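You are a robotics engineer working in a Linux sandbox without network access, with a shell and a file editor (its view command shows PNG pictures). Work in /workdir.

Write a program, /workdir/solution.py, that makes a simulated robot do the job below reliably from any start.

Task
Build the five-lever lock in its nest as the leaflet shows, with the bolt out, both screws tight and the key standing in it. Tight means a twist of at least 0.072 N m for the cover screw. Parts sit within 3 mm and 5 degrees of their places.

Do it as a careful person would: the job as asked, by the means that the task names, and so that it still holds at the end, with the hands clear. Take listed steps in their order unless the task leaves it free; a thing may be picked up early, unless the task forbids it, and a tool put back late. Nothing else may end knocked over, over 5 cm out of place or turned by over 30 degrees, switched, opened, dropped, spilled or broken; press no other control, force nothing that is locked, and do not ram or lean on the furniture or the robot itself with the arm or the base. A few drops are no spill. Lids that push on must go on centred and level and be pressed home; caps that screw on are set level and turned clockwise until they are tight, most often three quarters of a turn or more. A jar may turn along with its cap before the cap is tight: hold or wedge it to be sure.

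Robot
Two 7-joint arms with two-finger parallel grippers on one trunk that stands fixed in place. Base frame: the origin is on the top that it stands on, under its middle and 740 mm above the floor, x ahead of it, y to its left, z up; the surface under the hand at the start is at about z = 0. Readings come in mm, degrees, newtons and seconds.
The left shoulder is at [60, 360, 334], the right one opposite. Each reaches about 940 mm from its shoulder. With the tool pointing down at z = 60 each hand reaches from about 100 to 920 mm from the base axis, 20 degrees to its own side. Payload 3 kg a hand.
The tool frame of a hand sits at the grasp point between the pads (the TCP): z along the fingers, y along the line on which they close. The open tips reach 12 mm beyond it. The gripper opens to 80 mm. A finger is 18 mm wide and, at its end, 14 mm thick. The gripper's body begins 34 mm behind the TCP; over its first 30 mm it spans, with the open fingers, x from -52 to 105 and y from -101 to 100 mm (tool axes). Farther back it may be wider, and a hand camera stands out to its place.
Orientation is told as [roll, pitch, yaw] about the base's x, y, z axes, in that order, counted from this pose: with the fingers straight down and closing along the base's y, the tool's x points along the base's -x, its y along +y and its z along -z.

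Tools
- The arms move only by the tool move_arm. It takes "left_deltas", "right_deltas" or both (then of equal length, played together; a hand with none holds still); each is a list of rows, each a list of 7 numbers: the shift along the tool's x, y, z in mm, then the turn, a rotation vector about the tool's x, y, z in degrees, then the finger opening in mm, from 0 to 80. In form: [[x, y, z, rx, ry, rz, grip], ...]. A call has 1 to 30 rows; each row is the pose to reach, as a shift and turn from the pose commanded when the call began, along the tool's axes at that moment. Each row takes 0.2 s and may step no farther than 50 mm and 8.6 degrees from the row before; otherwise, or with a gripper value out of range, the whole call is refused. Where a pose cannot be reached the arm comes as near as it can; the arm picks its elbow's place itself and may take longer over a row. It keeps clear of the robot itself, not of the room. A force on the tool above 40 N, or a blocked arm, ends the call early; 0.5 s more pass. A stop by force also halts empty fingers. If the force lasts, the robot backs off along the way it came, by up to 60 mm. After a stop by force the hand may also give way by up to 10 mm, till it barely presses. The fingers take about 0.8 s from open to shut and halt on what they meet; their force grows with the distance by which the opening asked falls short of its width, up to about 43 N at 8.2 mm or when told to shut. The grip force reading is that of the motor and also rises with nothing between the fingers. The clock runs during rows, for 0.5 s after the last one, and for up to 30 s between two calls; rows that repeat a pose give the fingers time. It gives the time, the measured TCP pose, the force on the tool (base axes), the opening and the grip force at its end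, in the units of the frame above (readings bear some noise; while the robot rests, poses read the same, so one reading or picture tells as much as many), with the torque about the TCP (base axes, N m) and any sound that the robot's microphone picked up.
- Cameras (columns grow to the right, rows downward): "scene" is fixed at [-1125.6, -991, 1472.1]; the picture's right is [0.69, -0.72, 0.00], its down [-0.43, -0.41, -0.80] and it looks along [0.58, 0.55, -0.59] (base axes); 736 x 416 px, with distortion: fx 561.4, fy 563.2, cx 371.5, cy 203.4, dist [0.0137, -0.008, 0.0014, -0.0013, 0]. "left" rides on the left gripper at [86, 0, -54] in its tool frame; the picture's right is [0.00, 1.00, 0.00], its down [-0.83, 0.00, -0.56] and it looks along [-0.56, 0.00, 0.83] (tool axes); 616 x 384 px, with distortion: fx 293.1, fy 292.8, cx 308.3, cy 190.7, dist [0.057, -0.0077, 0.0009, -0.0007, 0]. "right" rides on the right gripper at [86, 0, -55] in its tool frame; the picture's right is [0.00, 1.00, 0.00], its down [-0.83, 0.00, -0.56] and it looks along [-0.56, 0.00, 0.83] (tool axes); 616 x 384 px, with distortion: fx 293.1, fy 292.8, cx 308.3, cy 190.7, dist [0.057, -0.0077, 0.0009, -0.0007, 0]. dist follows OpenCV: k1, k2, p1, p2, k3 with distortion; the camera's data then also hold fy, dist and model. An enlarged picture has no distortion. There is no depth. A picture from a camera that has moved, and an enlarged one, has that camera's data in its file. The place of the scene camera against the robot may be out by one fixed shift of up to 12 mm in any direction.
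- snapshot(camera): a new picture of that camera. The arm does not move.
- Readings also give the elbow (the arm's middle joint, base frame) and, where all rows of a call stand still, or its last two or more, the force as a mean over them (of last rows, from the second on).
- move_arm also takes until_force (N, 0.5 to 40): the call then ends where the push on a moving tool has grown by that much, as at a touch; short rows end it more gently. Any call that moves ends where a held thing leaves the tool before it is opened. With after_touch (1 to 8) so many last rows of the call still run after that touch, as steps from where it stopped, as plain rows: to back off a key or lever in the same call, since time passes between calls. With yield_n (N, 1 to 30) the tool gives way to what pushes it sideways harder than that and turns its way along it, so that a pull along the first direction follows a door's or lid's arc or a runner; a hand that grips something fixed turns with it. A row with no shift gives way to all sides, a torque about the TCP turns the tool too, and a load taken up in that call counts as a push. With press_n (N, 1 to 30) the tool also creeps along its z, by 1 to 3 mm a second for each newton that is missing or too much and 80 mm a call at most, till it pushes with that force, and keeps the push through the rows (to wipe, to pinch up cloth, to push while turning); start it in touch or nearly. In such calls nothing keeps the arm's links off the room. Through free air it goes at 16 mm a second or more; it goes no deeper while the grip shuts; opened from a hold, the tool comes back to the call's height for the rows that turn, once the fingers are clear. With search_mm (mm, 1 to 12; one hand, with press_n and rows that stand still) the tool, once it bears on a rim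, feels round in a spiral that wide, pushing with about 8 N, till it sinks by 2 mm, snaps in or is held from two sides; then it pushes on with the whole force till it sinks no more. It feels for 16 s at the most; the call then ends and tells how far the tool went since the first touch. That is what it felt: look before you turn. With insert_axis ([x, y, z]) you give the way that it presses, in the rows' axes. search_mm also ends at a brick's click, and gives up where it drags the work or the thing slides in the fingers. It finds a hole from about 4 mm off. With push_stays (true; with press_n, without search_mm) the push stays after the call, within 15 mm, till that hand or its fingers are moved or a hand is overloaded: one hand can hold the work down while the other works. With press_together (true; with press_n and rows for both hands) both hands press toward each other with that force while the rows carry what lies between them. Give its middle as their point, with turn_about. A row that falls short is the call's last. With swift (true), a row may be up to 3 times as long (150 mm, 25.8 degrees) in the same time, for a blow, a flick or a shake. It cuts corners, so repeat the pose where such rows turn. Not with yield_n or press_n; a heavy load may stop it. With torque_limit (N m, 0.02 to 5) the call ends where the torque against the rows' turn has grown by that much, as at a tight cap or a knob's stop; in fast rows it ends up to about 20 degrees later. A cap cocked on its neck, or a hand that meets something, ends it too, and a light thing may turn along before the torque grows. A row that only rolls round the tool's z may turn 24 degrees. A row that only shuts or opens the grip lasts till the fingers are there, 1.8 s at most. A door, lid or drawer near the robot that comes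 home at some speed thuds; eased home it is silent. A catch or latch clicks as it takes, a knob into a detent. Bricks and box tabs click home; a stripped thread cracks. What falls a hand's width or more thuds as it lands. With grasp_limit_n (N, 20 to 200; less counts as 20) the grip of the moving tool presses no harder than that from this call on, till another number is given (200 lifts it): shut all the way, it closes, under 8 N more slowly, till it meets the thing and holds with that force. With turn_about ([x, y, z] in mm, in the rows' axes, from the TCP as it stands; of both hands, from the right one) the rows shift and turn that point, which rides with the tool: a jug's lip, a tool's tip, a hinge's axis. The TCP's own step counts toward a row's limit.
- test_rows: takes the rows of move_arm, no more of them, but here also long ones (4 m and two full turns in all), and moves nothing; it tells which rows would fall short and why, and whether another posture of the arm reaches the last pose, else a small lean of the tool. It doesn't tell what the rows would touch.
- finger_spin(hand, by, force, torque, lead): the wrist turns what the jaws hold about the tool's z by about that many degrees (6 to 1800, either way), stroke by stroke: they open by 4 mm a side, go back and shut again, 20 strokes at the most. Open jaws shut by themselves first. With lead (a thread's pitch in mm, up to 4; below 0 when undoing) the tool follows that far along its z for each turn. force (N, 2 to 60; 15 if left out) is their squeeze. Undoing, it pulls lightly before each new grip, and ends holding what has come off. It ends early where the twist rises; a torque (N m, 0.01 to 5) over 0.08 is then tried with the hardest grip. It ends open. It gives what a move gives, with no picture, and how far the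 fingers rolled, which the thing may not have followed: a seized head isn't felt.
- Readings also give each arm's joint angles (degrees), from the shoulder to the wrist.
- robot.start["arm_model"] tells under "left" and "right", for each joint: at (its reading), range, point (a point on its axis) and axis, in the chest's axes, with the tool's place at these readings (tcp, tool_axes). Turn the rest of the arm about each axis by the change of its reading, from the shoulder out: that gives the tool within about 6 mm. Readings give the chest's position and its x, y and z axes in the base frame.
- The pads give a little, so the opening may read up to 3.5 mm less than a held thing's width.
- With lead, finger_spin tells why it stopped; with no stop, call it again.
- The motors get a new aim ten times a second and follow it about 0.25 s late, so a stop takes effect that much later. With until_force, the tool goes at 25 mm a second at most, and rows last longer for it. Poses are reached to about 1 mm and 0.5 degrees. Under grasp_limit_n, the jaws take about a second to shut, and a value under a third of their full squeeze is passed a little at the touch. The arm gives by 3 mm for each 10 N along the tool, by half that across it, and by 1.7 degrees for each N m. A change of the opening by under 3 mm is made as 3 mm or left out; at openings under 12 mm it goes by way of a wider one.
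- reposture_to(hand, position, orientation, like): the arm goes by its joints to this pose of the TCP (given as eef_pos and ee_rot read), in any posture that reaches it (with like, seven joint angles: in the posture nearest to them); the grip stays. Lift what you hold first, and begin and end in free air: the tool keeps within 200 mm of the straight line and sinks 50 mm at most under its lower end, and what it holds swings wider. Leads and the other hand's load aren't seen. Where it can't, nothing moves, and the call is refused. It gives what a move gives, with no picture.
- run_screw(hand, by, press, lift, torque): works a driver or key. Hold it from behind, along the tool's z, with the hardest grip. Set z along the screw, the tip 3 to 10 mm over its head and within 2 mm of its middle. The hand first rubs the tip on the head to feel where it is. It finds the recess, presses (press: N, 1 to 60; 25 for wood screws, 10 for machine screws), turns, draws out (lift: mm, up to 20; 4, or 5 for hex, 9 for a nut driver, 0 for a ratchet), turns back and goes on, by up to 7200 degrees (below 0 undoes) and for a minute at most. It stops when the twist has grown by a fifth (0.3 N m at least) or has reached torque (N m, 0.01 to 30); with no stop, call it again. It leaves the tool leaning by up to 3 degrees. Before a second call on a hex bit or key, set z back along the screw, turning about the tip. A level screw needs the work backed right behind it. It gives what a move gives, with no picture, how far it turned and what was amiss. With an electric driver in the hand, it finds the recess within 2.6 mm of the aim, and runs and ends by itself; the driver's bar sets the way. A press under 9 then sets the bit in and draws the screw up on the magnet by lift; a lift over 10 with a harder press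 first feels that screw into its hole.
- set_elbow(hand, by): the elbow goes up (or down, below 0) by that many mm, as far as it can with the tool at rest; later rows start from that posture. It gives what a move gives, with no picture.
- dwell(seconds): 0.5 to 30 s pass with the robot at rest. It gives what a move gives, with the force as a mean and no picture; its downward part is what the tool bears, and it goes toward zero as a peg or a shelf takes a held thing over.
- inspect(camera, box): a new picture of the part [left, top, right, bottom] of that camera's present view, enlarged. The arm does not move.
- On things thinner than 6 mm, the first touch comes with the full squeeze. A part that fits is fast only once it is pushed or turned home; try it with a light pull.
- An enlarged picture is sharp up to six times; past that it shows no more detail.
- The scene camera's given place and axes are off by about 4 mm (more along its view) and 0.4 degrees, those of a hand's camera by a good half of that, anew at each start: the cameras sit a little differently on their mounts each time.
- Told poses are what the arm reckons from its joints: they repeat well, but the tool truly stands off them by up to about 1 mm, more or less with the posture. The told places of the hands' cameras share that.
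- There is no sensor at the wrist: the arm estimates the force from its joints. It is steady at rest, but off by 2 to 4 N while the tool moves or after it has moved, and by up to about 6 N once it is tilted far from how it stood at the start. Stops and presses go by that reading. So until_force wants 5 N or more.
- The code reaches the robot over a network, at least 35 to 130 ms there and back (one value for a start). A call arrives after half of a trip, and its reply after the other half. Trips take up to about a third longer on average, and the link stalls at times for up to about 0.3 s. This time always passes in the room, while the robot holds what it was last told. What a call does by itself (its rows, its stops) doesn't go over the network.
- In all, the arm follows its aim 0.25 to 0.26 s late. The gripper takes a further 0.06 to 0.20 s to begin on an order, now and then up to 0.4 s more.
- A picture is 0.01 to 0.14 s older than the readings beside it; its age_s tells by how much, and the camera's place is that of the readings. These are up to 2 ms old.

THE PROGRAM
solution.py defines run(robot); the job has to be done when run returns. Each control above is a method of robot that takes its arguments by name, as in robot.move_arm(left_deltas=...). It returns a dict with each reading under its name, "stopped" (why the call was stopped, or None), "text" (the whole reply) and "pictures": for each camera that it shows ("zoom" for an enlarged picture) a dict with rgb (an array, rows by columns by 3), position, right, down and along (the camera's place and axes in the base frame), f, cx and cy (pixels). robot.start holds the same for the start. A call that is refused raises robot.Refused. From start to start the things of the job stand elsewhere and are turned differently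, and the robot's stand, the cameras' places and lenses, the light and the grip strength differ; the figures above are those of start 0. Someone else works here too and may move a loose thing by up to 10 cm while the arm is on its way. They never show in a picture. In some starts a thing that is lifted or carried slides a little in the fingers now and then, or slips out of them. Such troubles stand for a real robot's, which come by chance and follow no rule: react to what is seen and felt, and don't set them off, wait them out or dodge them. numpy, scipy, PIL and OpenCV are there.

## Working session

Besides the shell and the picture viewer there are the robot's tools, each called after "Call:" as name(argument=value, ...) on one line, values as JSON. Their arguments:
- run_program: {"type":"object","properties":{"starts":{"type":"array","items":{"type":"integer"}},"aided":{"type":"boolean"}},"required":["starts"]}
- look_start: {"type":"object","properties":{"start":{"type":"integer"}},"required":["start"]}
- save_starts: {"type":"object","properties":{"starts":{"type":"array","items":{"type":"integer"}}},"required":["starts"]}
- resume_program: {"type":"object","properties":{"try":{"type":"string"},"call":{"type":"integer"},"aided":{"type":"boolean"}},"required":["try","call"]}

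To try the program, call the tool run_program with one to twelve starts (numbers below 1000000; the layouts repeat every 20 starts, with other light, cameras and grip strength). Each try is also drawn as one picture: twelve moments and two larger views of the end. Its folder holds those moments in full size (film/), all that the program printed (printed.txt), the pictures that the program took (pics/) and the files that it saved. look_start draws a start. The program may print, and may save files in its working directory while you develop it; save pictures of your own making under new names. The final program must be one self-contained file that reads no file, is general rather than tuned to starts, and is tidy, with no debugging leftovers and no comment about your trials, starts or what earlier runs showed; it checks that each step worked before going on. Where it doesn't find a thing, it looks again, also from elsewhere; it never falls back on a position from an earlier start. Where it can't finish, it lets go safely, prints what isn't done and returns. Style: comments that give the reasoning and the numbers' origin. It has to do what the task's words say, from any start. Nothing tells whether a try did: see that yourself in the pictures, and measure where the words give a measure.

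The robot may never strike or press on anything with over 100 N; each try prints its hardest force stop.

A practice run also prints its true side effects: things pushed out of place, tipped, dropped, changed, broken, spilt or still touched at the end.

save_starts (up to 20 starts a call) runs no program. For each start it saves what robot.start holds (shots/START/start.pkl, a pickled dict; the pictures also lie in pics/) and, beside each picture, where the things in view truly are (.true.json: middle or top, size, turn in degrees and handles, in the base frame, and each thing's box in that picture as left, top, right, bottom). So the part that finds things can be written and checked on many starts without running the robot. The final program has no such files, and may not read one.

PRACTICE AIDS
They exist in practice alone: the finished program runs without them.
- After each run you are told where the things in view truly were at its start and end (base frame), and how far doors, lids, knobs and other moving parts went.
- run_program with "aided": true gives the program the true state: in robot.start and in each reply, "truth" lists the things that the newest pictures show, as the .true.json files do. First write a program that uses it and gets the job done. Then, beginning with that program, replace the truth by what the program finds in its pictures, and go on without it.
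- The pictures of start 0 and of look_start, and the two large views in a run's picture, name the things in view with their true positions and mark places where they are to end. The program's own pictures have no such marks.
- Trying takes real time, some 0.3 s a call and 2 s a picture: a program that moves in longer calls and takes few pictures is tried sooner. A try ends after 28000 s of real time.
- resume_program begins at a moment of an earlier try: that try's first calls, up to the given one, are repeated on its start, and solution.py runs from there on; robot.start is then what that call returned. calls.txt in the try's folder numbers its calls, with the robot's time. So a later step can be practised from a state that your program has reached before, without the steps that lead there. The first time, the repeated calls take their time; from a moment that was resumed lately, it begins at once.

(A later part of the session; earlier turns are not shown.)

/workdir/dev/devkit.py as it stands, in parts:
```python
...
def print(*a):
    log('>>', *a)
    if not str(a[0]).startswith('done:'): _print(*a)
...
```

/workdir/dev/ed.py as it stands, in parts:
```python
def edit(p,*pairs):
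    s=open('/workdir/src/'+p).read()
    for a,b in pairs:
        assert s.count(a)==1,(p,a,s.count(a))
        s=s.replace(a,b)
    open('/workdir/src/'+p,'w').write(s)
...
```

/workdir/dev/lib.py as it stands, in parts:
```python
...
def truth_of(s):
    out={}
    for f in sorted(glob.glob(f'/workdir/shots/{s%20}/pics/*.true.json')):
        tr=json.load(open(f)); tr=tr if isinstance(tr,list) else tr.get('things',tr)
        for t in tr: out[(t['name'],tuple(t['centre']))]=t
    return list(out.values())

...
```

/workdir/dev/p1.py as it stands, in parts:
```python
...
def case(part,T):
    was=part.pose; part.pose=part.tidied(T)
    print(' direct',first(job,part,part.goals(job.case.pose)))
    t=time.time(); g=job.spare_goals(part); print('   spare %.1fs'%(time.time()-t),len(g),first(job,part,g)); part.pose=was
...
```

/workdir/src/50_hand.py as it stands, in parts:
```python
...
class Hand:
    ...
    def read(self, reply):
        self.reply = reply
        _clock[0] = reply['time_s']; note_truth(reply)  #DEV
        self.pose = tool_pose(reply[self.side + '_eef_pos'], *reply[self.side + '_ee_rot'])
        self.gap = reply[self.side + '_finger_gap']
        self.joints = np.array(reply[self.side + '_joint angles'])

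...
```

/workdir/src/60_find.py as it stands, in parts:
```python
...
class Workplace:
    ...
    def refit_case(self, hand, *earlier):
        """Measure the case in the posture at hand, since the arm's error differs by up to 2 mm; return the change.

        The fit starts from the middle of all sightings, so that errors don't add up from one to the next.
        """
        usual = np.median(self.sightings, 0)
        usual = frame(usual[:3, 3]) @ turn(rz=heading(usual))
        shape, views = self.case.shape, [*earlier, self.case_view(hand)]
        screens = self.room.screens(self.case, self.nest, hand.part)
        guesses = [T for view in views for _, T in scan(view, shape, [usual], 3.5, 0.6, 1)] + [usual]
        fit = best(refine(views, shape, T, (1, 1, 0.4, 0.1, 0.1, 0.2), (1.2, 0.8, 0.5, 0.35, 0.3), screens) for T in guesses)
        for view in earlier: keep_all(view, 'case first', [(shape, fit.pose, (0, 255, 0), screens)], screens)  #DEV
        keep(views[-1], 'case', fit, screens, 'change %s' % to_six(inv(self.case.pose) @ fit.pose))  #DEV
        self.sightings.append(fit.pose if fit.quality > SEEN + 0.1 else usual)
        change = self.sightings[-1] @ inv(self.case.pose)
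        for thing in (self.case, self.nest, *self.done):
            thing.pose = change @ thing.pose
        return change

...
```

```bash
cd /workdir; sed -n 291,570p src/70_job.py; cat dev/devkit.py
```

```text
        """Let go, and rise till the fingertips are 25 mm above the part."""
        part, hand.part = hand.part, None
        part.pose, part.sure = hand.pose @ hand.held, False
        hand.grip(max(hand.gap + part.slack, 14))
        hand.rise(apply(part.pose, part.shape.points)[:, 2].max() - apply(hand.pose, PAD)[:, 2].min() + 25, 10)

    def confirm(self, hand, part):
        """Look whether the part that was just let go lies in its place."""
        goal = part.resting(self.case.pose)
        fit = self.closer(hand, part, [goal, raised(goal, 3)], 3, (1, 1, 1, 1.5, 1.5, 3), 5)
        if fit and fit.quality > SEEN:
            log('  placed', part.name, 'off', to_six(inv(goal) @ fit.pose))  #DEV
            part.pose = fit.pose
            part.sure = part.is_home(self.case.pose)
        if not part.sure:
            raise Trouble('the %s does not look seated' % part.name)

    def shift_aside(self, part):
        """Put the part down in the open, the right way up if there is room to swing it, or else as it lies."""
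        goals = self.spare_goals(part, part.flats, part.goals(self.case.pose))
        lying = max(part.rests, key=lambda rest: rest[2, :3] @ part.pose[2, :3])
        plan = self.misses < 3 and (self.plan(part, goals) or self.plan(part, self.spare_goals(part, [lying], goals)))
        if not plan:
            self.drag(part, goals)
        else:
            self.carry(part, plan)
            part.sure = any(part.pose[2, :3] @ flat[2, :3] > 0.99 for flat in part.rests)

    def ways_out(self, part, goals):
        """Level shifts along which the part can slide, those first after which it is easiest to take to a goal."""
        def room(T):
            return self.room.clearance(padded(apply(T, part.shape.points), 0), part)

        start, ways = raised(part.pose, 1.2), []
        for angle in range(0, 360, 30) if room(start) > -2 else ():
            cost = 30
            for length in range(3, 55, 3):
                step = length * turn(rz=angle)[:3, 0]
                T = shift(*step) @ start
                if room(T) < min(room(start), 0) - 0.3:
                    break
                if length in (6, 12, 21, 36, 54):
                    for _ in range(3):  # it drops off the edge of what it lies on
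                        T = raised(T, -max(room(T), 0))
                    cost = 0.3 * cost + 0.7 * self.cost_from(part, T, goals)  # it may get only part of the way
                    ways.append((cost + 3 * self.tried[part, angle] - length / 100, angle, step))
        return [way[1:] for way in sorted(ways, key=lambda way: way[0])]

    def presses(self, part):
        """Hands and their poses with the shut fingertips on the part's top, near its middle; the best first."""
        points = apply(part.pose, part.shape.points)
        top, options = points[np.argmax(points[:, 2] - 0.3 * np.hypot(*(points - part.middle())[:, :2].T))], []
        for pitch, ahead in ((0, 0), (0, -5), (0, 5), (25, 0), (45, 0)):
            tool = tool_pose((0, 0, 0), pitch=pitch)
            pad = apply(tool, PAD[PAD[:, 1] == 0])
            tool = frame(-pad[pad[:, 2] < pad[:, 2].min() + 0.1].mean(0)) @ tool
            for hand, yaw, aside in itertools.product(self.hands, range(0, 360, 30), (0, -8, 8)):
                T = frame(top) @ turn(rz=yaw) @ shift(ahead, aside) @ tool
                room = hand.strain(T) < 5 and self.room.clearance(hand.body(T, 0), part)
                if room > 1:
                    cost = hand.strain(T) + pitch / 20 + (abs(ahead) + abs(aside)) / 15 + max(0, 3 - room)
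                    options.append((cost + apart(hand.aim, T)[0] / 1000, hand, T))
        return [option[1:] for option in sorted(options, key=lambda option: option[0])]

    def drag(self, part, goals):
        """Press the shut fingertips on a part that can't be grasped where it lies, and draw it to where it can."""
        self.misses, presses = 0, self.presses(part)
        choices = ((angle, step, hand, T) for angle, step in self.ways_out(part, goals) for hand, T in presses
                   if all(self.room.clearance(hand.body(shift(*(share * step)) @ T, 0), part) > 1 for share in (1, 0.7, 0.4)))
        part.sure = False
        for angle, step, hand, T in itertools.islice(choices, 20):
            above = self.hover(part, T)
            if self.reaches(hand, [above, T, shift(*step) @ T], 0):
                log('  drag', part.name, hand.side, step, 'from', T[:3, 3], 'yaw', round(heading(T @ DOWN)), 'lean', round(lean(T @ DOWN)))  #DEV
                self.tried[part, angle] += 1
                self.travel(hand, above, 0)
                hand.settle(raised(T, 8), 0.7)
                if hand.lower(T[2, 3] - 4, enough=7) < 7:
                    show(hand, '  pressed')  #DEV
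                    pressed = raised(hand.pose, -1.5)  # the arm gives by 1.5 mm for 5 N
                    hand.play([pressed, *steps(pressed, shift(*step) @ pressed, 4)], until_force=18)
                    show(hand, '  dragged')  #DEV
                hand.rise(above[2, 3] - hand.aim[2, 3], 10)
                return
        raise Trouble('no hand can grasp the %s' % part.name)

    def carry(self, part, plan):
        self.tried[part, plan.hand, plan.hold, plan.sign] += 0.7
        self.misses += 1
        self.pick(part, plan)
        self.misses = 0
        practice_drop(self, part, plan)  #DEV
        (self.put_in if self.in_lock(plan.goal) else self.put_down)(part, plan)
        self.release(plan.hand)

    def recover(self):
        """Get the hands empty and clear after a mishap."""
        for hand in self.hands:
            try:
                if hand.part:
                    part = hand.part
                    self.travel(hand, raised(part.pose @ inv(hand.held), 35))
                    hand.lower((part.pose @ inv(hand.held))[2, 3] - 3, 4)
            except Trouble as trouble:
                print(trouble)
            if hand.part:
                self.release(hand)
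            elif hand.pose[2, 3] < 110:
                if hand.opening < hand.gap + 2:
                    hand.grip(max(hand.gap + 6, 14))
                hand.move(raised(hand.aim, 45), 10)

    def bring(self, part):
        """Take the part into the lock, or else to where it is easier to grasp."""
        burden = self.lying_on(part)
        if burden:
            self.locate(burden)
            self.shift_aside(burden)
        plan = self.misses < 3 and self.plan(part, part.goals(self.case.pose))
        if not plan:
            self.shift_aside(part)
        else:
            self.carry(part, plan)
            self.confirm(plan.hand, part)

    def build_in(self, part, task):
        for _ in range(TRIES):
            try:
                if not part.sure:
                    self.locate(part)
                if not part.is_home(self.case.pose):
                    self.bring(part)
                if part.is_home(self.case.pose):
                    if task == 'tighten':
                        self.tighten(part)
                    return
            except Trouble as trouble:
                print(trouble)
                self.recover()
                if part.pose is None:
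                    break
        raise Trouble('could not %s the %s' % (task, part.name))

    def lying_on(self, part):
        """A screw that lies on this part, if there is one."""
        for screw in self.screws:
            if screw is not part and screw.pose is not None and screw not in self.done:
                below = apply(inv(part.pose), [np.r_[screw.middle()[:2], part.pose[2, 3] + 1]])
                if part.shape.distance(below)[0] < 1:
                    return screw
        return None

    # -- the screws

    def head_view(self, hand, screw, above):
        """Fit the head of a standing screw from the pose above; return its height over the cover and the picture."""
        hand.settle(above, 1)
        self.refit_case(hand)
        hole = self.case.pose @ screw.hole
        view = hand.look([apply(hole, (0, 0, 4))], 12)
        screens = self.room.screens(*self.screws)
        fit = best(refine([view], HEAD, raised(hole, z), (0.3, 0.3, 1.5, 1, 1, 0.1), (0.8, 0.5, 0.35, 0.3), screens)
                   for z in range(8))
        keep(view, 'head', fit, screens, 'off %s' % to_six(inv(hole) @ fit.pose))  #DEV
        if fit.quality < SEEN:
            screw.sure = False
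            raise Trouble('%s is not seen in its hole' % screw.name)
        screw.pose = fit.pose
        return (inv(hole) @ fit.pose)[2, 3], view

    def turning_hand(self, screw):
        """A hand, its pose at the start of a stroke, and the longest stroke (degrees) that it has room for."""
        options = []
        for hand, yaw, swing in itertools.product(self.hands, range(-180, 180, 15), (167, 119, 71)):
            # The fingertips stay 1.6 mm above the cover, and so have 1.4 mm of the seated head's side.
            poses = [tool_pose(apply(self.case.pose @ screw.hole, (0, 0, 13.6)), yaw=yaw - a) for a in np.linspace(0, swing, 6)]
            twists = [hand.polar(T)[3] for T in poses]
            if np.ptp(twists) < 180:
                cost = max(map(hand.strain, poses)) + (167 - swing) / 40 + abs(np.mean(twists) + 45) / 200
                options.append((cost + apart(hand.aim, poses[0])[0] / 500, hand, poses, swing))
        for cost, hand, poses, swing in sorted(options, key=lambda option: option[0]):
            if (cost < math.inf and all(self.room.clearance(hand.body(raised(T, 6), 18), screw) > 5 for T in poses)
                    and self.reaches(hand, [raised(poses[0], 35), *poses], 18)):
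                log('  tighten', hand.side, 'yaw', heading(poses[0] @ DOWN), 'swing', swing, 'cost', cost)  #DEV
                return hand, poses[0], swing
        raise Trouble('no hand can turn %s' % screw.name)

    def tighten(self, screw):
        """Turn a standing screw home with the fingers."""
        hand, start, swing = self.turning_hand(screw)
        above = raised(start, 35)
        self.travel(hand, above, 18)
        height, view = self.head_view(hand, screw, above)
        start = frame(apply(screw.pose, (0, 0, 13.6 - height)), start[:3, :3])
        stalls = 0
        while stalls < 4:
            # M5 has a pitch of 0.8 mm.  Once the screw is tight, the pads just slip on its head.
            start = self.strokes(hand, start, swing, math.ceil(np.clip(height / 0.8 * 360 + 150, 1, 1400) / swing), 3.5)
            before, (height, view) = height, self.head_view(hand, screw, above)
            if height < 1.2:
                first = self.recess(view, screw)
                self.strokes(hand, start, 45, 1, 0)
                height, view = self.head_view(hand, screw, above)
                likeness = cv2.matchTemplate(self.recess(view, screw), first[12:-12, 12:-12], cv2.TM_CCOEFF_NORMED).max()
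                log('  likeness %.2f' % likeness)  #DEV
                keep_image('recess', np.hstack([first, self.recess(view, screw)]))  #DEV
                if likeness > 0.9:
                    return
            stalls += height > before - 0.5
        raise Trouble('%s does not go in' % screw.name)

    def strokes(self, hand, start, swing, count, grip):
        """Shut on a head, turn clockwise, open and turn back, so many times; return the start, centred on the head."""
        hand.settle(raised(start, 8), 1)
        hand.settle(start, 0.5)
        centre, n, limit = hand.aim, math.ceil(swing / 23.9), 200 if grip else 28
        offset = start @ inv(centre)
        for _ in range(count):
            turned = [centre @ turn(rz=swing * i / n) @ shift(z=0.4 * i / n) for i in range(n + 1)]
            done = hand.play(turned, grip, grasp_limit_n=limit)
            show(hand, '  stroke')  #DEV
            if not done or not 5.5 < hand.gap < 10.5:
                raise Trouble('the fingers lost the head of the screw')
            # A head that is gripped off centre pulls the tool aside, by twice that much after half a turn.
            pull = shift(*0.4 * (hand.pose - turned[-1])[:2, 3])
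            hand.aim, centre = turned[-1], pull @ centre
            hand.play([hand.aim] + [pull @ T for T in turned[::-1]], 16)
        return offset @ centre

    @staticmethod
    def recess(view, screw):
        """The top of the head as seen from straight above, 10 px a mm."""
        x, y = np.mgrid[-4.2:4.21:0.1, -4.2:4.21:0.1]
        return view.colours(view.project(apply(screw.pose, (0, 0, 4.2)) + np.dstack([x, y, 0 * x]))).mean(2)

    # -- all of it

    def run(self):
        self.survey()
        while self.todo:
            task, part = self.todo[0]
            if skipped(part): self.todo.pop(0); continue  #DEV
            log('=====', task, part.name, 't', self.left.robot_time())  #DEV
            checkpoint(self, part.name)  #DEV
            if practice(self, part, task): continue  #DEV
            self.build_in(part, task)
            self.done.add(part)
            if part is self.cover:  # from here on, case and cover are seen as one, and nothing under the cover
                self.case.shape, self.bolt.shape = SHUT_CASE, BOLT_HEAD
                self.room.things = [thing for thing in self.room.things if thing not in (*self.levers, self.curtain, part)]
            print('done: %s the %s' % (task, part.name))
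            self.todo.pop(0)
        self.last_look()

    def last_look(self):
        """From well above, so that the hands end clear, check that the bolt is still out."""
        hand = self.vantage(self.case.middle(), 230)
        if hand:
            self.refit_case(hand)
            goal = self.bolt.resting(self.case.pose)
            fit = self.closer(hand, self.bolt, [goal], 8, (3, 3, 0.1, 0.2, 0.2, 2), 2)
            if fit.quality < SEEN or apart(goal, fit.pose)[0] > 3:
                self.todo.append(('throw out', self.bolt))
                raise Trouble('the bolt is not out')


def run(robot):
    job = Job(robot)
    try:
        job.run()
    except Trouble as trouble:
        print(trouble)
        job.recover()
        print('not done:', ', '.join('%s the %s' % (task, part.name) for task, part in job.todo))

# ---- development helpers (never part of the final program)
import pickle, os, time
np.set_printoptions(precision=2, suppress=True, linewidth=200)
_n, _clock = [0], [0]
_print = print
def log(*a):
    with open('log.txt', 'a') as f: _print('%6.1f' % _clock[0], *a, file=f)
def print(*a):
    log('>>', *a)
    if not str(a[0]).startswith('done:'): _print(*a)
def overlay(view, items, S=1):
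    im = cv2.resize(view.rgb[..., ::-1], None, fx=S, fy=S, interpolation=cv2.INTER_CUBIC)
    for it in items:
        shape, T = it[:2]; col = it[2] if len(it) > 2 else (0, 255, 0)
        k = view.visible(shape, T, it[3] if len(it) > 3 else ())
        for u, v in view.project(apply(T, shape.points[k])):
            cv2.circle(im, (int(round(((u + .5) * S - .5) * 16)), int(round(((v + .5) * S - .5) * 16))), 9, col, -1, cv2.LINE_AA, 4)
    return im
def _name(name):
    _n[0] += 1
    return '%03d_%s' % (_n[0], name.replace(' ', '_'))
def _shape_names():
    return {id(v): k for k, v in [*globals().items(), *LEVERS.items()] if isinstance(v, Shape)}
def keep_all(view, name, items, screens=()):
    name = _name(name); names = _shape_names()
    cv2.imwrite(name + '.jpg', overlay(view, items), [1, 90])
    pickle.dump(dict(pic=dict(png=cv2.imencode('.png', view.rgb)[1], f=view.focal, cx=view.centre[0], cy=view.centre[1]), eye=view.eye, tool=view.tool, gap=view.gap,
                     poses=[(names.get(id(it[0])), it[1]) for it in items], screens=[(names.get(id(s)), T) for s, T in screens]), open(name + '.pkl', 'wb'))
    return name
def keep(view, name, fit, screens, note=''):
    name = keep_all(view, name, [(fit.shape, fit.pose, (0, 255, 0), screens)] if fit else [], screens)
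    log('  ', name, *(['q %.2f' % fit.quality, to_six(fit.pose)] if fit else ['NONE']), note)
def keep_image(name, im): cv2.imwrite(_name(name) + '.png', np.clip(im, 0, 255).astype(np.uint8))
def extra(r):
    return [l[:160] for l in r['text'].split('\n') if not l.startswith(('left_', 'right_', 'chest', 'time_s', 'left joints', 'right joints', 'hardest press', 'stops so far'))]
def show(h, tag):
    log(tag, h.side, h.pose[:3, 3].round(1), 'miss', h.pose[:3, 3] - h.aim[:3, 3], 'F', h.reply[h.side + '_wrist_force'], 'gap', h.gap, h.reply[h.side + '_grasp_force'], 'q', np.round(h.joints).astype(int), extra(h.reply))
def checkpoint(job, name):
    log('cpu %.0f' % time.process_time())

ONLY, DROPS, AREA, TIGHTEN = None, {}, (95, 115), True
def skipped(part): return ONLY is not None and not any(w in part.name for w in ONLY)
_drops = collections.Counter(); _rng = [None]
def practice(job, part, task):
    if task == 'tighten' and not TIGHTEN:
        job.todo.pop(0); return True
def practice_drop(job, part, plan):
    """practice only: let the part fall somewhere round the lock"""
    n = next((n for w, n in DROPS.items() if w in part.name), 0)
    hand = plan.hand
    if _drops[part.name] >= n or not job.in_lock(plan.goal): return
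    if _rng[0] is None: _rng[0] = np.random.default_rng(int(abs(hand.mount[0, 3]) * 1e4))
    rng = _rng[0]
    for _ in range(30):
        T = between(hand.aim, plan.goal @ inv(hand.held), rng.uniform(0.4, 1))
        place = job.case.pose[:3, 3] + rng.uniform(-1, 1, 3) * (*AREA, 0)
        T = shift(*(place - apply(T @ hand.held, part.shape.ball[0]))) @ T
        while job.room.clearance(hand.body(T, hand.gap), part) < 10 or job.room.clearance(hand.body(shift(-15) @ T, hand.gap), part) < 10: T = raised(T, 3)
        T = raised(T, rng.uniform(0, 12))
        if hand.strain(T) < 1 and T[2, 3] < 160: break
    else: return
    _drops[part.name] += 1
    job.travel(hand, T)
    step = 10 * turn(rz=rng.uniform(0, 360))[:3, 0]
    part.pose, part.sure, hand.part = hand.pose @ hand.held, False, None
    log('  PRACTICE DROP', part.name, to_six(inv(job.case.pose) @ part.pose))
    job.tried.clear()
    hand.play([T, shift(*step) @ T, shift(*2 * step) @ T], max(hand.gap + 7, 14))
    raise Trouble('practice drop of the %s' % part.name)

_truth = {}
def note_truth(reply):
    got = collections.defaultdict(list)
    for t in reply.get('truth') or []: got[t['name']].append(np.array(t['centre'], float))
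    for k, v in got.items(): _truth[k] = (_clock[0], v)
def true_middles(part):
    word = {'bolt': 'deadbolt', 'cover': 'lock cover', 'key': 'lever key', 'curtain': 'keyhole curtain'}.get(part.name)
    word = word or ('cover screw' if 'screw' in part.name else part.name.replace(' ', '-dot '))
    t, v = _truth.get(word, (0, []))
    return v if _clock[0] - t < 1e-6 or t >= _last_drop[0] else []
_last_drop = [0]
def keep_round(sight, part, screens):
    name = keep_all(sight[0], 'round ' + part.name, [], screens)
    d = pickle.load(open(name + '.pkl', 'rb')); d.update(area=sight[1], truth=true_middles(part), last=part.pose); pickle.dump(d, open(name + '.pkl', 'wb'))
    log('  ', name, 'truth', *true_middles(part))
def watch_finder():
    """practice only: compare the finder with the truth, and help it out"""
    locate = Workplace.locate
    def checked(self, part):
        _last_drop[0] = _clock[0]; t0 = time.process_time()
        try: locate(self, part)
        except Trouble: pass
        truth = true_middles(part)
        if not truth:
            log('  FINDER no truth')
            if part.pose is None: raise Trouble('not found')
            return
        off = 999 if part.pose is None else min(np.linalg.norm(part.middle() - c) for c in truth)
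        log('  FINDER', 'ok' if off < 8 else 'FAILED', part.name, '%.1f' % off, 'truth', *truth, 'cpu %.0f' % (time.process_time() - t0))
        if off >= 8:
            c = min(truth, key=lambda c: np.linalg.norm(c - self.case.middle()))
            part.pose = None
            if not self.look_round(part, c, (16,), 110): raise Trouble('not found even with help')
    Workplace.locate = checked
def go_on_after_failures():
    build_in = Job.build_in
    def lenient(self, part, task):
        try: build_in(self, part, task)
        except Trouble as t:
            print('GAVE UP', t)
            if part.pose is None: part.pose = shift(900)
    Job.build_in = lenient
```

```bash
cd /workdir; for d in runs/04[0-9]_*; do if [ -f $d/log.txt ]; then echo "$d: $(grep -c 'done: ' $d/log.txt) | $(grep '>>' $d/log.txt | grep -v 'done: ' | sed 's/>> //; s/the //g' | awk '{$1=int($1); print}' | head -8 | tr '\n' ';' | cut -c1-330)"; fi; done
```

```text
runs/040_start0: 1 | 45 bolt needs another grasp;93 bolt is in;145 red lever does not look seated;153 no hand can grasp red lever;153 no hand can grasp red lever;153 no hand can grasp red lever;153 no hand can grasp red lever;153 no hand can grasp red lever;
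runs/040_start1: 1 | 88 bolt is in;121 red lever does not look seated;128 no hand can grasp red lever;128 no hand can grasp red lever;128 no hand can grasp red lever;128 no hand can grasp red lever;128 no hand can grasp red lever;128 no hand can grasp red lever;
runs/040_start2: 1 | 55 bolt is in;93 red lever is in;114 green lever slipped out of fingers;154 green lever is in;180 white lever is in;206 blue lever is in;232 black lever is in;236 curtain needs another grasp;
runs/040_start5: 1 | 38 bolt is not where it was;81 bolt is in;112 red lever does not look seated;120 no hand can grasp red lever;120 no hand can grasp red lever;120 no hand can grasp red lever;120 no hand can grasp red lever;120 no hand can grasp red lever;
runs/041_start22: 1 | 88 curtain is in;118 cover is in;118 no hand can grasp screw 1;165 screw 1 needs another grasp;168 no hand can grasp screw 1;209 screw 1 needs another grasp;213 no hand can grasp screw 1;331 screw 1 was not found;
runs/041_start25: 0 | 56 curtain is in;116 cover is in;218 screw 1 does not look seated;244 screw 1 lies another way round;270 screw 1 slipped out of fingers;397 screw 1 is in;430 key is in;
runs/041_start27: 1 | 62 curtain is in;91 cover is in;110 screw 1 is not where it was;164 screw 2 lies another way round;241 screw 2 is not where it was;251 screw 1 is not where it was;283 screw 1 lies another way round;305 fingers met something above screw 1;
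runs/041_start37: 0 | 47 curtain slipped out of fingers;83 curtain is in;109 cover is in;276 screw 1 is in;312 key is in;
runs/042_start0: 0 | 
runs/043_start22: 0 | 
runs/043_start43: 0 | 
runs/043_start47: 0 | 
runs/043_start49: 0 | 
runs/043_start51: 0 | 
runs/043_start54: 0 | 
runs/043_start57: 0 | 
runs/043_start58: 0 | 
runs/044_start22: 0 | 
runs/044_start25: 0 | 
runs/044_start27: 0 | 
runs/044_start37: 0 | 
runs/045_start22: 0 | 58 bolt is in;94 red lever is in;131 green lever is in;159 white lever is in;190 blue lever is in;219 black lever is in;284 curtain is in;290 cover is not where it was;
runs/045_start25: 0 | 45 bolt slipped out of fingers;83 bolt is in;115 red lever is in;160 green lever is in;190 white lever is in;218 blue lever is in;249 black lever is in;276 curtain is in;
runs/046_start100: 1 | 85 bolt is in;133 red lever is in;174 green lever is in;218 white lever is in;255 blue lever is in;281 black lever is in;307 curtain is in;348 cover is in;
runs/046_start101: 1 | 69 bolt is in;102 red lever is in;140 green lever is in;168 white lever is in;195 blue lever is in;223 black lever is in;263 curtain is in;318 cover is in;
runs/046_start103: 1 | 66 bolt is in;101 red lever is in;138 green lever is in;167 white lever is in;194 blue lever is in;223 black lever is in;247 curtain is in;274 cover is in;
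runs/046_start106: 1 | 76 bolt is in;106 red lever is in;146 green lever is in;179 white lever is in;208 blue lever is in;236 black lever is in;268 curtain is in;274 no hand can grasp screw 1;
runs/046_start109: 1 | 90 bolt does not look seated;155 bolt is in;200 red lever is in;239 green lever is in;267 white lever is in;294 blue lever is in;319 black lever is in;343 curtain is in;
runs/046_start110: 1 | 44 no hand can grasp bolt;72 left arm was stopped on its way;73 left arm was stopped on its way;75 left arm was stopped on its way;91 no hand can grasp bolt;122 left arm was stopped on its way;138 no hand can grasp bolt;163 left arm was stopped on its way;
runs/047_start120: 1 | 96 bolt is in;118 right arm was stopped on its way;123 right arm was stopped on its way;129 right arm was stopped on its way;135 right arm was stopped on its way;140 right arm was stopped on its way;146 right arm was stopped on its way;154 right arm was stopped on its way;
runs/047_start121: 0 | 72 bolt is in;105 red lever is in;143 green lever is in;172 white lever is in;199 blue lever is in;228 black lever is in;279 curtain is in;348 cover is in;
runs/047_start124: 1 | 87 bolt is in;104 red lever slipped out of fingers;124 right arm was stopped on its way;127 right arm was stopped on its way;130 right arm was stopped on its way;133 right arm was stopped on its way;137 right arm was stopped on its way;140 right arm was stopped on its way;
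runs/047_start126: 0 | 68 bolt is in;99 red lever is in;136 green lever is in;165 white lever is in;196 blue lever is in;224 black lever is in;235 fingers met something above curtain;258 fingers met something above curtain;
runs/047_start129: 0 | 77 bolt is in;107 red lever is in;144 green lever is in;174 white lever is in;190 blue lever slipped out of fingers;212 fingers did not shut on blue lever;265 blue lever is in;305 black lever is in;
runs/047_start130: 0 | 102 bolt is in;133 red lever is in;182 green lever is in;211 white lever is in;241 blue lever is in;278 black lever is in;303 curtain is in;338 cover is in;
runs/048_start124: 0 | 
runs/049_start127: 13 | 56 left arm was stopped on its way;
runs/049_start128: 9 | 333 screw 1 slipped out of fingers;386 no hand can grasp screw 1;448 no hand can grasp screw 1;505 no hand can grasp screw 1;566 no hand can grasp screw 1;621 no hand can grasp screw 1;676 no hand can grasp screw 1;731 no hand can grasp screw 1;
runs/049_start131: 13 | 292 cover does not look seated;351 screw 1 needs another grasp;355 no hand can grasp screw 1;
runs/049_start132: 13 | 
runs/049_start133: 9 | 353 fingers did not shut on screw 1;434 fingers did not shut on screw 1;512 fingers did not shut on screw 1;598 fingers did not shut on screw 1;670 fingers did not shut on screw 1;741 fingers did not shut on screw 1;820 fingers did not shut on screw 1;894 screw 1 is not where it was;
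runs/049_start134: 2 | 122 red lever slipped out of fingers;163 fingers did not shut on red lever;189 fingers did not shut on red lever;227 fingers did not shut on red lever;256 fingers did not shut on red lever;286 fingers did not shut on red lever;316 red lever needs another grasp;320 no hand can grasp red lever;
runs/049_start140: 13 | 253 blue lever slipped out of fingers;
runs/049_start144: 13 | 402 screw 2 slipped out of fingers;442 no hand can grasp screw 2;524 fingers did not shut on screw 2;
```

```bash
cd /workdir; cat dev/ds.py dev/lib.py dev/fake.py dev/p5.py; cat dev/l.sh
```

```text
exec(open('/workdir/dev/lib.py').read())
PARTS={p.name:p for g in lock_parts() for p in (g if isinstance(g,list) else [g])}
def dataset(pattern='runs/05*_start*/*round*.pkl'):
    seen=set(); out=[]
    for f in sorted(glob.glob('/workdir/'+pattern),key=lambda f:(os.path.dirname(f),int(os.path.basename(f).split('_')[0]))):
        d=loadp(f)
        if not len(d.get('truth',[])): continue
        name=os.path.basename(f)[:-4].split('round_')[1].replace('_',' ')
        x0,x1,y0,y1=d['area']; v=loadv(f)
        inside=[c for c in d['truth'] if v.inside(v.project(c),12) and x0-15<c[0]<x1+15 and y0-15<c[1]<y1+15 and not v.screened(c[None])[0]]
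        if name=='screw 2': inside=[c for c in inside if np.hypot(c[0]-334,c[1]-1)>4]
        if not inside: continue
        key=(os.path.dirname(f),name,tuple((inside[0]/4).round()),round(x1-x0))
        if key in seen: continue
        seen.add(key); out.append((f[14:],name,inside[0],d['area'],v))
    return out
if __name__=='__main__':
    for f,name,c,a,v in dataset(): print(f[9:-4],c,round(a[1]-a[0]),end='; ')
import sys,glob,pickle,os,time,json
for f in sorted(glob.glob('/workdir/src/[1-7]*.py')): exec(compile(open(f).read(),f,'exec'))
_clock=[0]
def log(*a): print(*a)
def keep(*a): pass
def keep_all(*a): pass
def show(*a): pass
def mishap(h,p,o): return p,o
import types
SHAPES={k:v for k,v in [*globals().items(),*LEVERS.items()] if isinstance(v,Shape)}
def loadp(f): return pickle.load(open(f,'rb'))
def overlay(view, items, S=2):
    im=cv2.resize(view.rgb[...,::-1],None,fx=S,fy=S,interpolation=cv2.INTER_CUBIC)
    for it in items:
        shape,T=it[:2]; col=it[2] if len(it)>2 else (0,255,0)
        k=view.visible(shape,T, it[3] if len(it)>3 else ())
        for u,v in view.project(apply(T,shape.points[k])):
            cv2.circle(im,(int(round(((u+.5)*S-.5)*16)),int(round(((v+.5)*S-.5)*16))),14,col,-1,cv2.LINE_AA,4)
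    return im
def stack(ims, cols, out):
    h=max(i.shape[0] for i in ims); w=max(i.shape[1] for i in ims); rows=(len(ims)+cols-1)//cols
    W=np.zeros((rows*h,cols*w,3),np.uint8)
    for k,i in enumerate(ims): W[k//cols*h:k//cols*h+i.shape[0],k%cols*w:k%cols*w+i.shape[1]]=i
    cv2.imwrite(out,W)
np.set_printoptions(precision=2,suppress=True,linewidth=160)

def loadv(f):
    d=loadp(f); p=d['pic']
    if 'png' in p: p['rgb']=cv2.imdecode(p['png'],1)
    v=View(p,d['eye'],types.SimpleNamespace(gap=d['gap']),d['tool']); v.poses=d['poses']; v.scr=[(SHAPES[n],T) for n,T in d.get('screens',[]) if n]
    return v
def truth_of(s):
    out={}
    for f in sorted(glob.glob(f'/workdir/shots/{s%20}/pics/*.true.json')):
        tr=json.load(open(f)); tr=tr if isinstance(tr,list) else tr.get('things',tr)
        for t in tr: out[(t['name'],tuple(t['centre']))]=t
    return list(out.values())

def pano(tiles, full):
    """offline stand-in for Hand.panorama"""
    f=2*full.focal; c=(full.centre+.5)*2-.5; size=full.size*2
    rgb=cv2.resize(full.rgb,tuple(size),interpolation=cv2.INTER_CUBIC)
    for t in tiles:
        k=f/t.focal; M=np.array([[k,0,c[0]-k*t.centre[0]],[0,k,c[1]-k*t.centre[1]]])
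        cv2.warpAffine(t.rgb,M,tuple(size),rgb,cv2.INTER_LINEAR,cv2.BORDER_TRANSPARENT)
    v=View(dict(rgb=rgb,f=f,cx=c[0],cy=c[1]),full.eye,full.hand,full.tool)
    return v
def survey_of(s):
    fs=sorted(glob.glob(f'/workdir/runs/037_start{s}/0*.pkl')); V=[loadv(f) for f in fs]
    return V[0],V[1],pano(V[3:7],V[2]),pano(V[8:12],V[7])
exec(open('/workdir/dev/lib.py').read())
class Fake:
    Refused=KeyError
    def __init__(s,n): s.start=loadp(f'/workdir/shots/{n}/start.pkl')
def job_of(n):
    job=Job(Fake(n)); screws=list(job.screws)
    for t in truth_of(n):
        c,a,name=np.array(t['centre'],float),t['yaw'],t['name']
        T=frame((c[0],c[1],0))@turn(rz=a)
        if name=='lock case':
            job.case.pose=job.nest.pose=T; job.room.corner=T@ROOM_CORNER; job.rack.pose=shift(3,255)@T; job.block.pose=shift(-40,-345)@T
        elif name=='deadbolt': job.bolt.pose=T
        elif name.endswith('dot lever'): next(l for l in job.levers if l.colour==name.split('-')[0]).pose=T@shift(22.5,-5.5,12)
        elif 'curtain' in name: job.curtain.pose=T@shift(0,1.95)
        elif name=='lock cover': job.cover.pose=T
        elif name=='lever key': job.key.pose=T@shift(0,0,3)
        elif name=='cover screw' and screws:
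            s=screws.pop(0); s.pose=frame((c[0],c[1],c[2]-4))@turn(rz=a+180)@shift(3.5)@s.rests[0]
        elif name=='leaflet': job.leaflet.pose=T@turn(rz=90)
        elif name=='stock carton': job.carton.pose=T
        elif 'screwdriver' in name: job.driver.pose=T@turn(rz=180)@shift(-102)@job.driver.rests[0]
    return job
exec(open('dev/fake.py').read())
job=job_of(13); s=job.screws[0]
s.pose=from_six([241.07,-355.34,4.22,-49.39,65.34,62.04])
job.cover.pose=None; job.bolt.pose=None
def tell(part):
    t=time.time(); goals=job.spare_goals(part,part.flats,part.goals(job.case.pose)); print('goals',time.time()-t)
    for gs in (part.goals(job.case.pose),goals):
        for plan,G,P in itertools.islice(job.plans(part,gs),3): print(plan.hand.side,plan.hold.point,plan.hold.skew,plan.pitch,'%.1f'%plan.cost)
        print('--',time.time()-t)
    t=time.time(); w=job.ways_out(part,goals); print([x[1][:2].round().tolist() for x in w[:5]],time.time()-t)
    t=time.time(); p=job.presses(part); print(len(p),[(h.side,round(heading(T@DOWN)),round(lean(T@DOWN))) for h,T in p[:5]],time.time()-t)
tell(s)
job=job_of(8); s=job.screws[0]; job.case.shape=SHUT_CASE; s.pose=from_six([289.57,29.17,12.6,38.04,70.2,-47.8]); job.bolt.pose=job.bolt.resting(job.case.pose); job.cover.pose=None
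tell(s)
job=job_of(14); job.bolt.pose=job.bolt.resting(job.case.pose); l=job.levers[0]; l.pose=from_six([279.5,20.22,14,0,0,-86.8]); tell(l)
#!/bin/bash
# l.sh run from to [width]
awk -v a=${2:-0} -v b=${3:-1e9} '$1>=a && $1<=b' /workdir/runs/$1/log.txt | grep -v -E "settle|cpu |  stroke" | sed -e 's/  */ /g; s/\[ /[/g; s/ \]/]/g' -e "s/'head pan, tilt: \[[-0-9., ]*\]',\?//; s/ \[\]$//" -e 's/stopped in row \([0-9]*\) ([a-z]* hand): the force on the tool changed.*/TOUCH row \1/; s/; another posture of the arm reaches the last pose/;AP/; s/ (1 is at the shoulder)//; s/[a-z]* hand would fall short://; s/the arm would meet/meets/; s/ and [0-9.]* degrees//; s/; no clear posture.*//; s/ score [0-9.]*$//; s/ slid q.*//' | cut -c1-${4:-190}
```

```bash
cd /workdir; cp -r src dev/src_v6; python3 - <<'E'
exec(open('dev/ed.py').read())
edit('60_find.py',("""        for thing in (self.case, self.nest, *self.done):
            thing.pose = change @ thing.pose
""","""        self.case.pose = self.nest.pose = self.sightings[-1]
        for part in self.done:
            part.pose = change @ part.pose
"""))
E
grep -n "=====" runs/051_start137/log.txt runs/050_start13[36]/log.txt | cut -c1-100; t=$(grep "===== put in screw 2" runs/051_start137/log.txt | awk '{print $1}'); dev/l.sh 051_start137 $t 1e9 170 | head -50
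```

```text
runs/051_start137/log.txt:26:  10.1 ===== put in bolt t 10.1
runs/051_start137/log.txt:155: 553.1 ===== put in red lever t 553.1
runs/051_start137/log.txt:185: 653.4 ===== put in green lever t 653.4
runs/051_start137/log.txt:268: 955.1 ===== put in white lever t 955.1
runs/051_start137/log.txt:294:1028.5 ===== put in blue lever t 1028.5
runs/051_start137/log.txt:321:1087.1 ===== put in black lever t 1087.1
runs/051_start137/log.txt:397:1234.3 ===== put in curtain t 1234.3
runs/051_start137/log.txt:436:1300.0 ===== put in cover t 1300.0
runs/051_start137/log.txt:540:1507.3 ===== put in screw 1 t 1507.3
runs/051_start137/log.txt:664:1912.0 ===== put in screw 2 t 1912.0
runs/051_start137/log.txt:802:2456.9 ===== tighten screw 1 t 2456.9
runs/051_start137/log.txt:804:2456.9 ===== tighten screw 2 t 2456.9
runs/051_start137/log.txt:806:2456.9 ===== put in key t 2456.9
runs/050_start133/log.txt:30:  12.1 ===== put in cover t 12.1
runs/050_start133/log.txt:44:  80.3 ===== put in screw 1 t 80.3
runs/050_start136/log.txt:27:  11.1 ===== put in cover t 11.1
runs/050_start136/log.txt:45:  89.7 ===== put in screw 1 t 89.7
1912.0 >> GAVE UP could not put in the screw 1
1912.0 >> done: put in the screw 1
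1912.0 ===== put in screw 2 t 1912.0
1912.0 >> no hand can grasp the screw 2
1941.9 377_round_screw_2 truth [186. -366. 3.] [325. -93. 22.]
1941.9 spots 0.14(181,-364)
1941.9 378_screw_2 q 0.67 [182.45 -364.96 8.6 -103.42 19.06 124.53]
1941.9 379_screw_2 q 0.64 [182.35 -364.97 8.68 -101.84 17.78 125.03]
1941.9 380_screw_2 q 0.66 [182.45 -365.04 8.63 -102.85 18.56 124.33]
1941.9 381_screw_2 q 0.68 [182.46 -364.98 8.6 -103.07 18.61 124.17]
1941.9 382_screw_2 q 0.66 [182.42 -364.99 8.62 -103.07 18.77 124.75]
1960.2 383_screw_2_stereo q 0.65 [182.39 -364.91 3.42 -101.18 18.77 127.15] flat
1960.2 >> no hand can grasp the screw 2
1984.3 384_round_screw_2 truth [186. -366. 3.] [325. -93. 22.]
1984.3 spots 0.14(181,-364)
1984.3 385_screw_2 q 0.66 [182.45 -365.49 8.67 -104.43 17.65 128.1]
1984.3 386_screw_2 q 0.64 [182.48 -365.41 8.68 -103.85 18.15 128.01]
1984.3 387_screw_2 q 0.67 [182.48 -365.19 8.59 -103.35 18.44 123.99]
1984.3 388_screw_2 q 0.64 [182.33 -365.17 8.72 -101.3 17.62 125.38]
1984.3 389_screw_2 q 0.62 [182.66 -365.16 8.74 -100.76 19.34 125.8]
2000.8 390_screw_2_stereo q 0.66 [182.39 -365.15 2.71 -101.3 18.58 127.31] flat
2000.8 >> no hand can grasp the screw 2
2022.7 391_round_screw_2 truth [186. -366. 3.] [325. -93. 22.]
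2022.7 spots 0.14(181,-364)
2022.7 392_screw_2 q 0.65 [182.42 -365.37 8.72 -103.26 19.33 129.03]
2022.7 393_screw_2 q 0.65 [182.57 -365.33 8.62 -103.05 18.37 124.17]
2022.7 394_screw_2 q 0.67 [182.64 -365.22 8.62 -102.9 18.72 124.32]
2022.7 395_screw_2 q 0.67 [182.63 -365.27 8.59 -103.57 18.51 124.36]
2022.7 396_screw_2 q 0.66 [182.59 -365.45 8.63 -104.39 18.35 127.05]
2039.6 397_screw_2_stereo q 0.66 [182.29 -365.17 2.48 -101.57 18.18 127.67] flat
2039.6 >> no hand can grasp the screw 2
2062.9 398_round_screw_2 truth [186. -366. 3.] [325. -93. 22.]
2062.9 spots 0.13(181,-364)
2062.9 399_screw_2 q 0.62 [182.79 -365.28 9.1 -124.83 24.38 107.27]
2062.9 400_screw_2 q 0.66 [182.74 -365.29 8.65 -104.39 17.83 127.59]
2062.9 401_screw_2 q 0.67 [182.79 -365.15 8.69 -101.73 18.58 125.14]
2062.9 402_screw_2 q 0.65 [182.6 -365.27 8.67 -103.85 19.28 128.02]
2062.9 403_screw_2 q 0.67 [182.61 -365.13 8.65 -102.4 17.77 124.62]
2080.8 404_screw_2_stereo q 0.67 [182.53 -365.09 3.51 -101.38 18.51 127.35] flat
2080.8 >> no hand can grasp the screw 2
2112.8 405_round_screw_2 truth [186. -366. 3.] [325. -93. 22.]
2112.8 spots 0.14(181,-364)
2112.8 406_screw_2 q 0.66 [182.27 -365.45 8.66 -102.34 17.76 124.65]
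2112.8 407_screw_2 q 0.65 [182.21 -365.46 8.67 -102.09 17.79 124.82]
2112.8 408_screw_2 q 0.65 [182.38 -365.65 8.67 -104.08 17.9 127.81]
2112.8 409_screw_2 q 0.66 [182.32 -365.46 8.63 -102.79 18.46 124.38]
2112.8 410_screw_2 q 0.66 [182.29 -365.49 8.61 -103.19 18.24 124.06]
2130.5 411_screw_2_stereo q 0.67 [182.27 -365.4 2.72 -101.4 18.47 127.39] flat
2130.5 >> no hand can grasp the screw 2
2155.4 412_round_screw_2 truth [186. -366. 3.] [325. -93. 22.]
```

Call:
look_start(start=17)

```text
time_s: 0.0
left_eef_pos: [677.0, 152.1, 278.6]
left_ee_rot: [0.0, 0.0, 0.0]
left_wrist_force: [0.0, 0.0, 0.0]
left_ft_torque: [0.0, 0.0, 0.0]
left_finger_gap: 80.0
left_grasp_force: 0.1
left_joint angles: [14.5, 20.5, 4.8, 98.8, -1.9, 60.8, 19.9]
left_elbow: [240.0, 307.1, 601.2]
right_eef_pos: [533.5, -389.3, 333.6]
right_ee_rot: [0.0, 0.0, 0.1]
right_wrist_force: [0.0, 0.0, 0.0]
right_ft_torque: [0.0, 0.0, 0.0]
right_finger_gap: 80.0
right_grasp_force: 0.0
right_joint angles: [-4.0, -12.5, 0.5, 132.4, 0.1, 60.1, -3.7]
right_elbow: [72.1, -360.0, 660.0]
chest position: [-0.1, -0.1, 334.0]
chest axes: [[1.0, 0.0004, 0.0], [-0.0004, 1.0, 0.0], [0.0, 0.0, 1.0]]
pictures: runs/052_start17/pics/000_scene.png, runs/052_start17/pics/000_right.png, runs/052_start17/pics/000_left.png
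```

View /workdir/runs/052_start17/pics/000_scene.png

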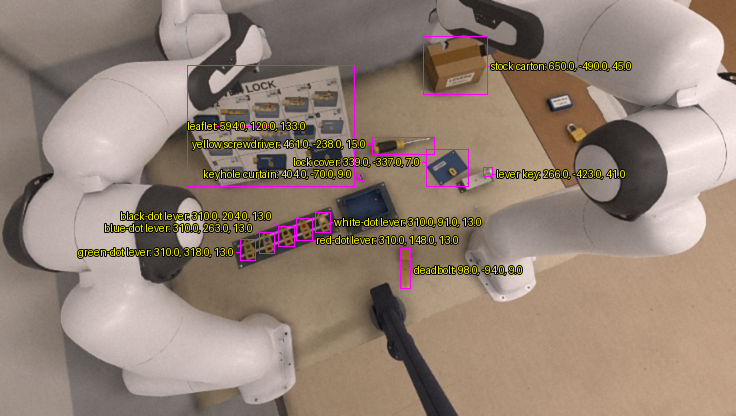

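```bash
cd /workdir; cat > dev/p7.py <<'E'
exec(open('dev/fake.py').read())
import sys
for n in range(20):
    tr=truth_of(n)
    print(n,[(t['name'][:9],[round(v) for v in t['centre'][:2]],round(t['yaw'])) for t in tr if t['name'] in('lock case','deadbolt','lock cover','cover screw','keyhole curtain')])
E
export OPENBLAS_NUM_THREADS=1; python3 dev/p7.py | sed "s/'//g; s/, /,/g; s/cover scr/scr/g; s/lock //g"
```

```text
0 [(deadbolt,[79,-112],110),(keyhole c,[261,-14],-76),(cove,[215,-94],-11),(case,[253,98],-90)]
1 [(deadbolt,[372,-292],-58),(keyhole c,[164,197],74),(cove,[57,-175],55),(case,[303,98],-90)]
2 [(deadbolt,[373,-437],-35),(keyhole c,[220,99],173),(cove,[297,-149],-41),(scr,[274,-400],85),(scr,[379,-331],82),(case,[303,48],-90)]
3 [(deadbolt,[382,-194],-128),(keyhole c,[323,-31],-118),(cove,[172,-69],-131),(scr,[205,99],-148),(scr,[292,-64],162),(case,[303,98],-90)]
4 [(deadbolt,[143,-145],130),(keyhole c,[242,-149],49),(cove,[415,-338],59),(case,[303,48],-90)]
5 [(deadbolt,[126,-65],-125),(keyhole c,[167,40],-86),(cove,[157,-224],116),(scr,[410,-23],-56),(scr,[407,-221],-128),(case,[303,-2],-90)]
6 [(deadbolt,[421,88],-145),(keyhole c,[148,-11],159),(cove,[289,-139],-173),(case,[303,48],-90)]
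7 [(deadbolt,[225,-330],-83),(keyhole c,[430,46],-55),(cove,[167,-102],-93),(scr,[291,-11],-58),(scr,[406,-89],145),(case,[303,148],-90)]
8 [(deadbolt,[146,143],-97),(keyhole c,[149,-211],133),(cove,[363,-160],-90),(case,[303,98],-90)]
9 [(deadbolt,[60,-202],-178),(keyhole c,[415,72],-64),(cove,[130,31],139),(case,[303,148],-90)]
10 [(deadbolt,[75,-178],107),(keyhole c,[164,49],-102),(cove,[346,-204],-86),(case,[303,-2],-90)]
11 [(deadbolt,[173,-182],173),(keyhole c,[366,-167],-171),(cove,[439,-315],174),(case,[303,48],-90)]
12 [(deadbolt,[333,-145],158),(keyhole c,[82,-143],-119),(cove,[373,-266],-106),(case,[303,98],-90)]
13 [(deadbolt,[256,-80],-105),(keyhole c,[202,200],-86),(cove,[380,-62],-81),(case,[303,98],-90)]
14 [(deadbolt,[152,-236],119),(keyhole c,[362,-413],-5),(cove,[386,-277],-92),(scr,[343,-220],-162),(scr,[412,-211],146),(case,[303,48],-90)]
15 [(deadbolt,[193,-95],15),(keyhole c,[399,290],115),(cove,[370,-61],-102),(scr,[171,-18],-7)]
16 [(deadbolt,[151,-233],-26),(keyhole c,[134,-56],47),(cove,[358,-234],-61),(case,[303,48],-90)]
17 [(deadbolt,[98,-94],158),(keyhole c,[404,-70],-91),(cove,[339,-337],-78)]
18 [(deadbolt,[174,-70],2),(keyhole c,[283,-67],-18),(cove,[262,-165],89),(scr,[187,39],55),(case,[303,48],-90)]
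19 [(deadbolt,[151,-52],-168),(keyhole c,[393,-121],-17),(cove,[302,-130],70),(case,[303,48],-90)]
```

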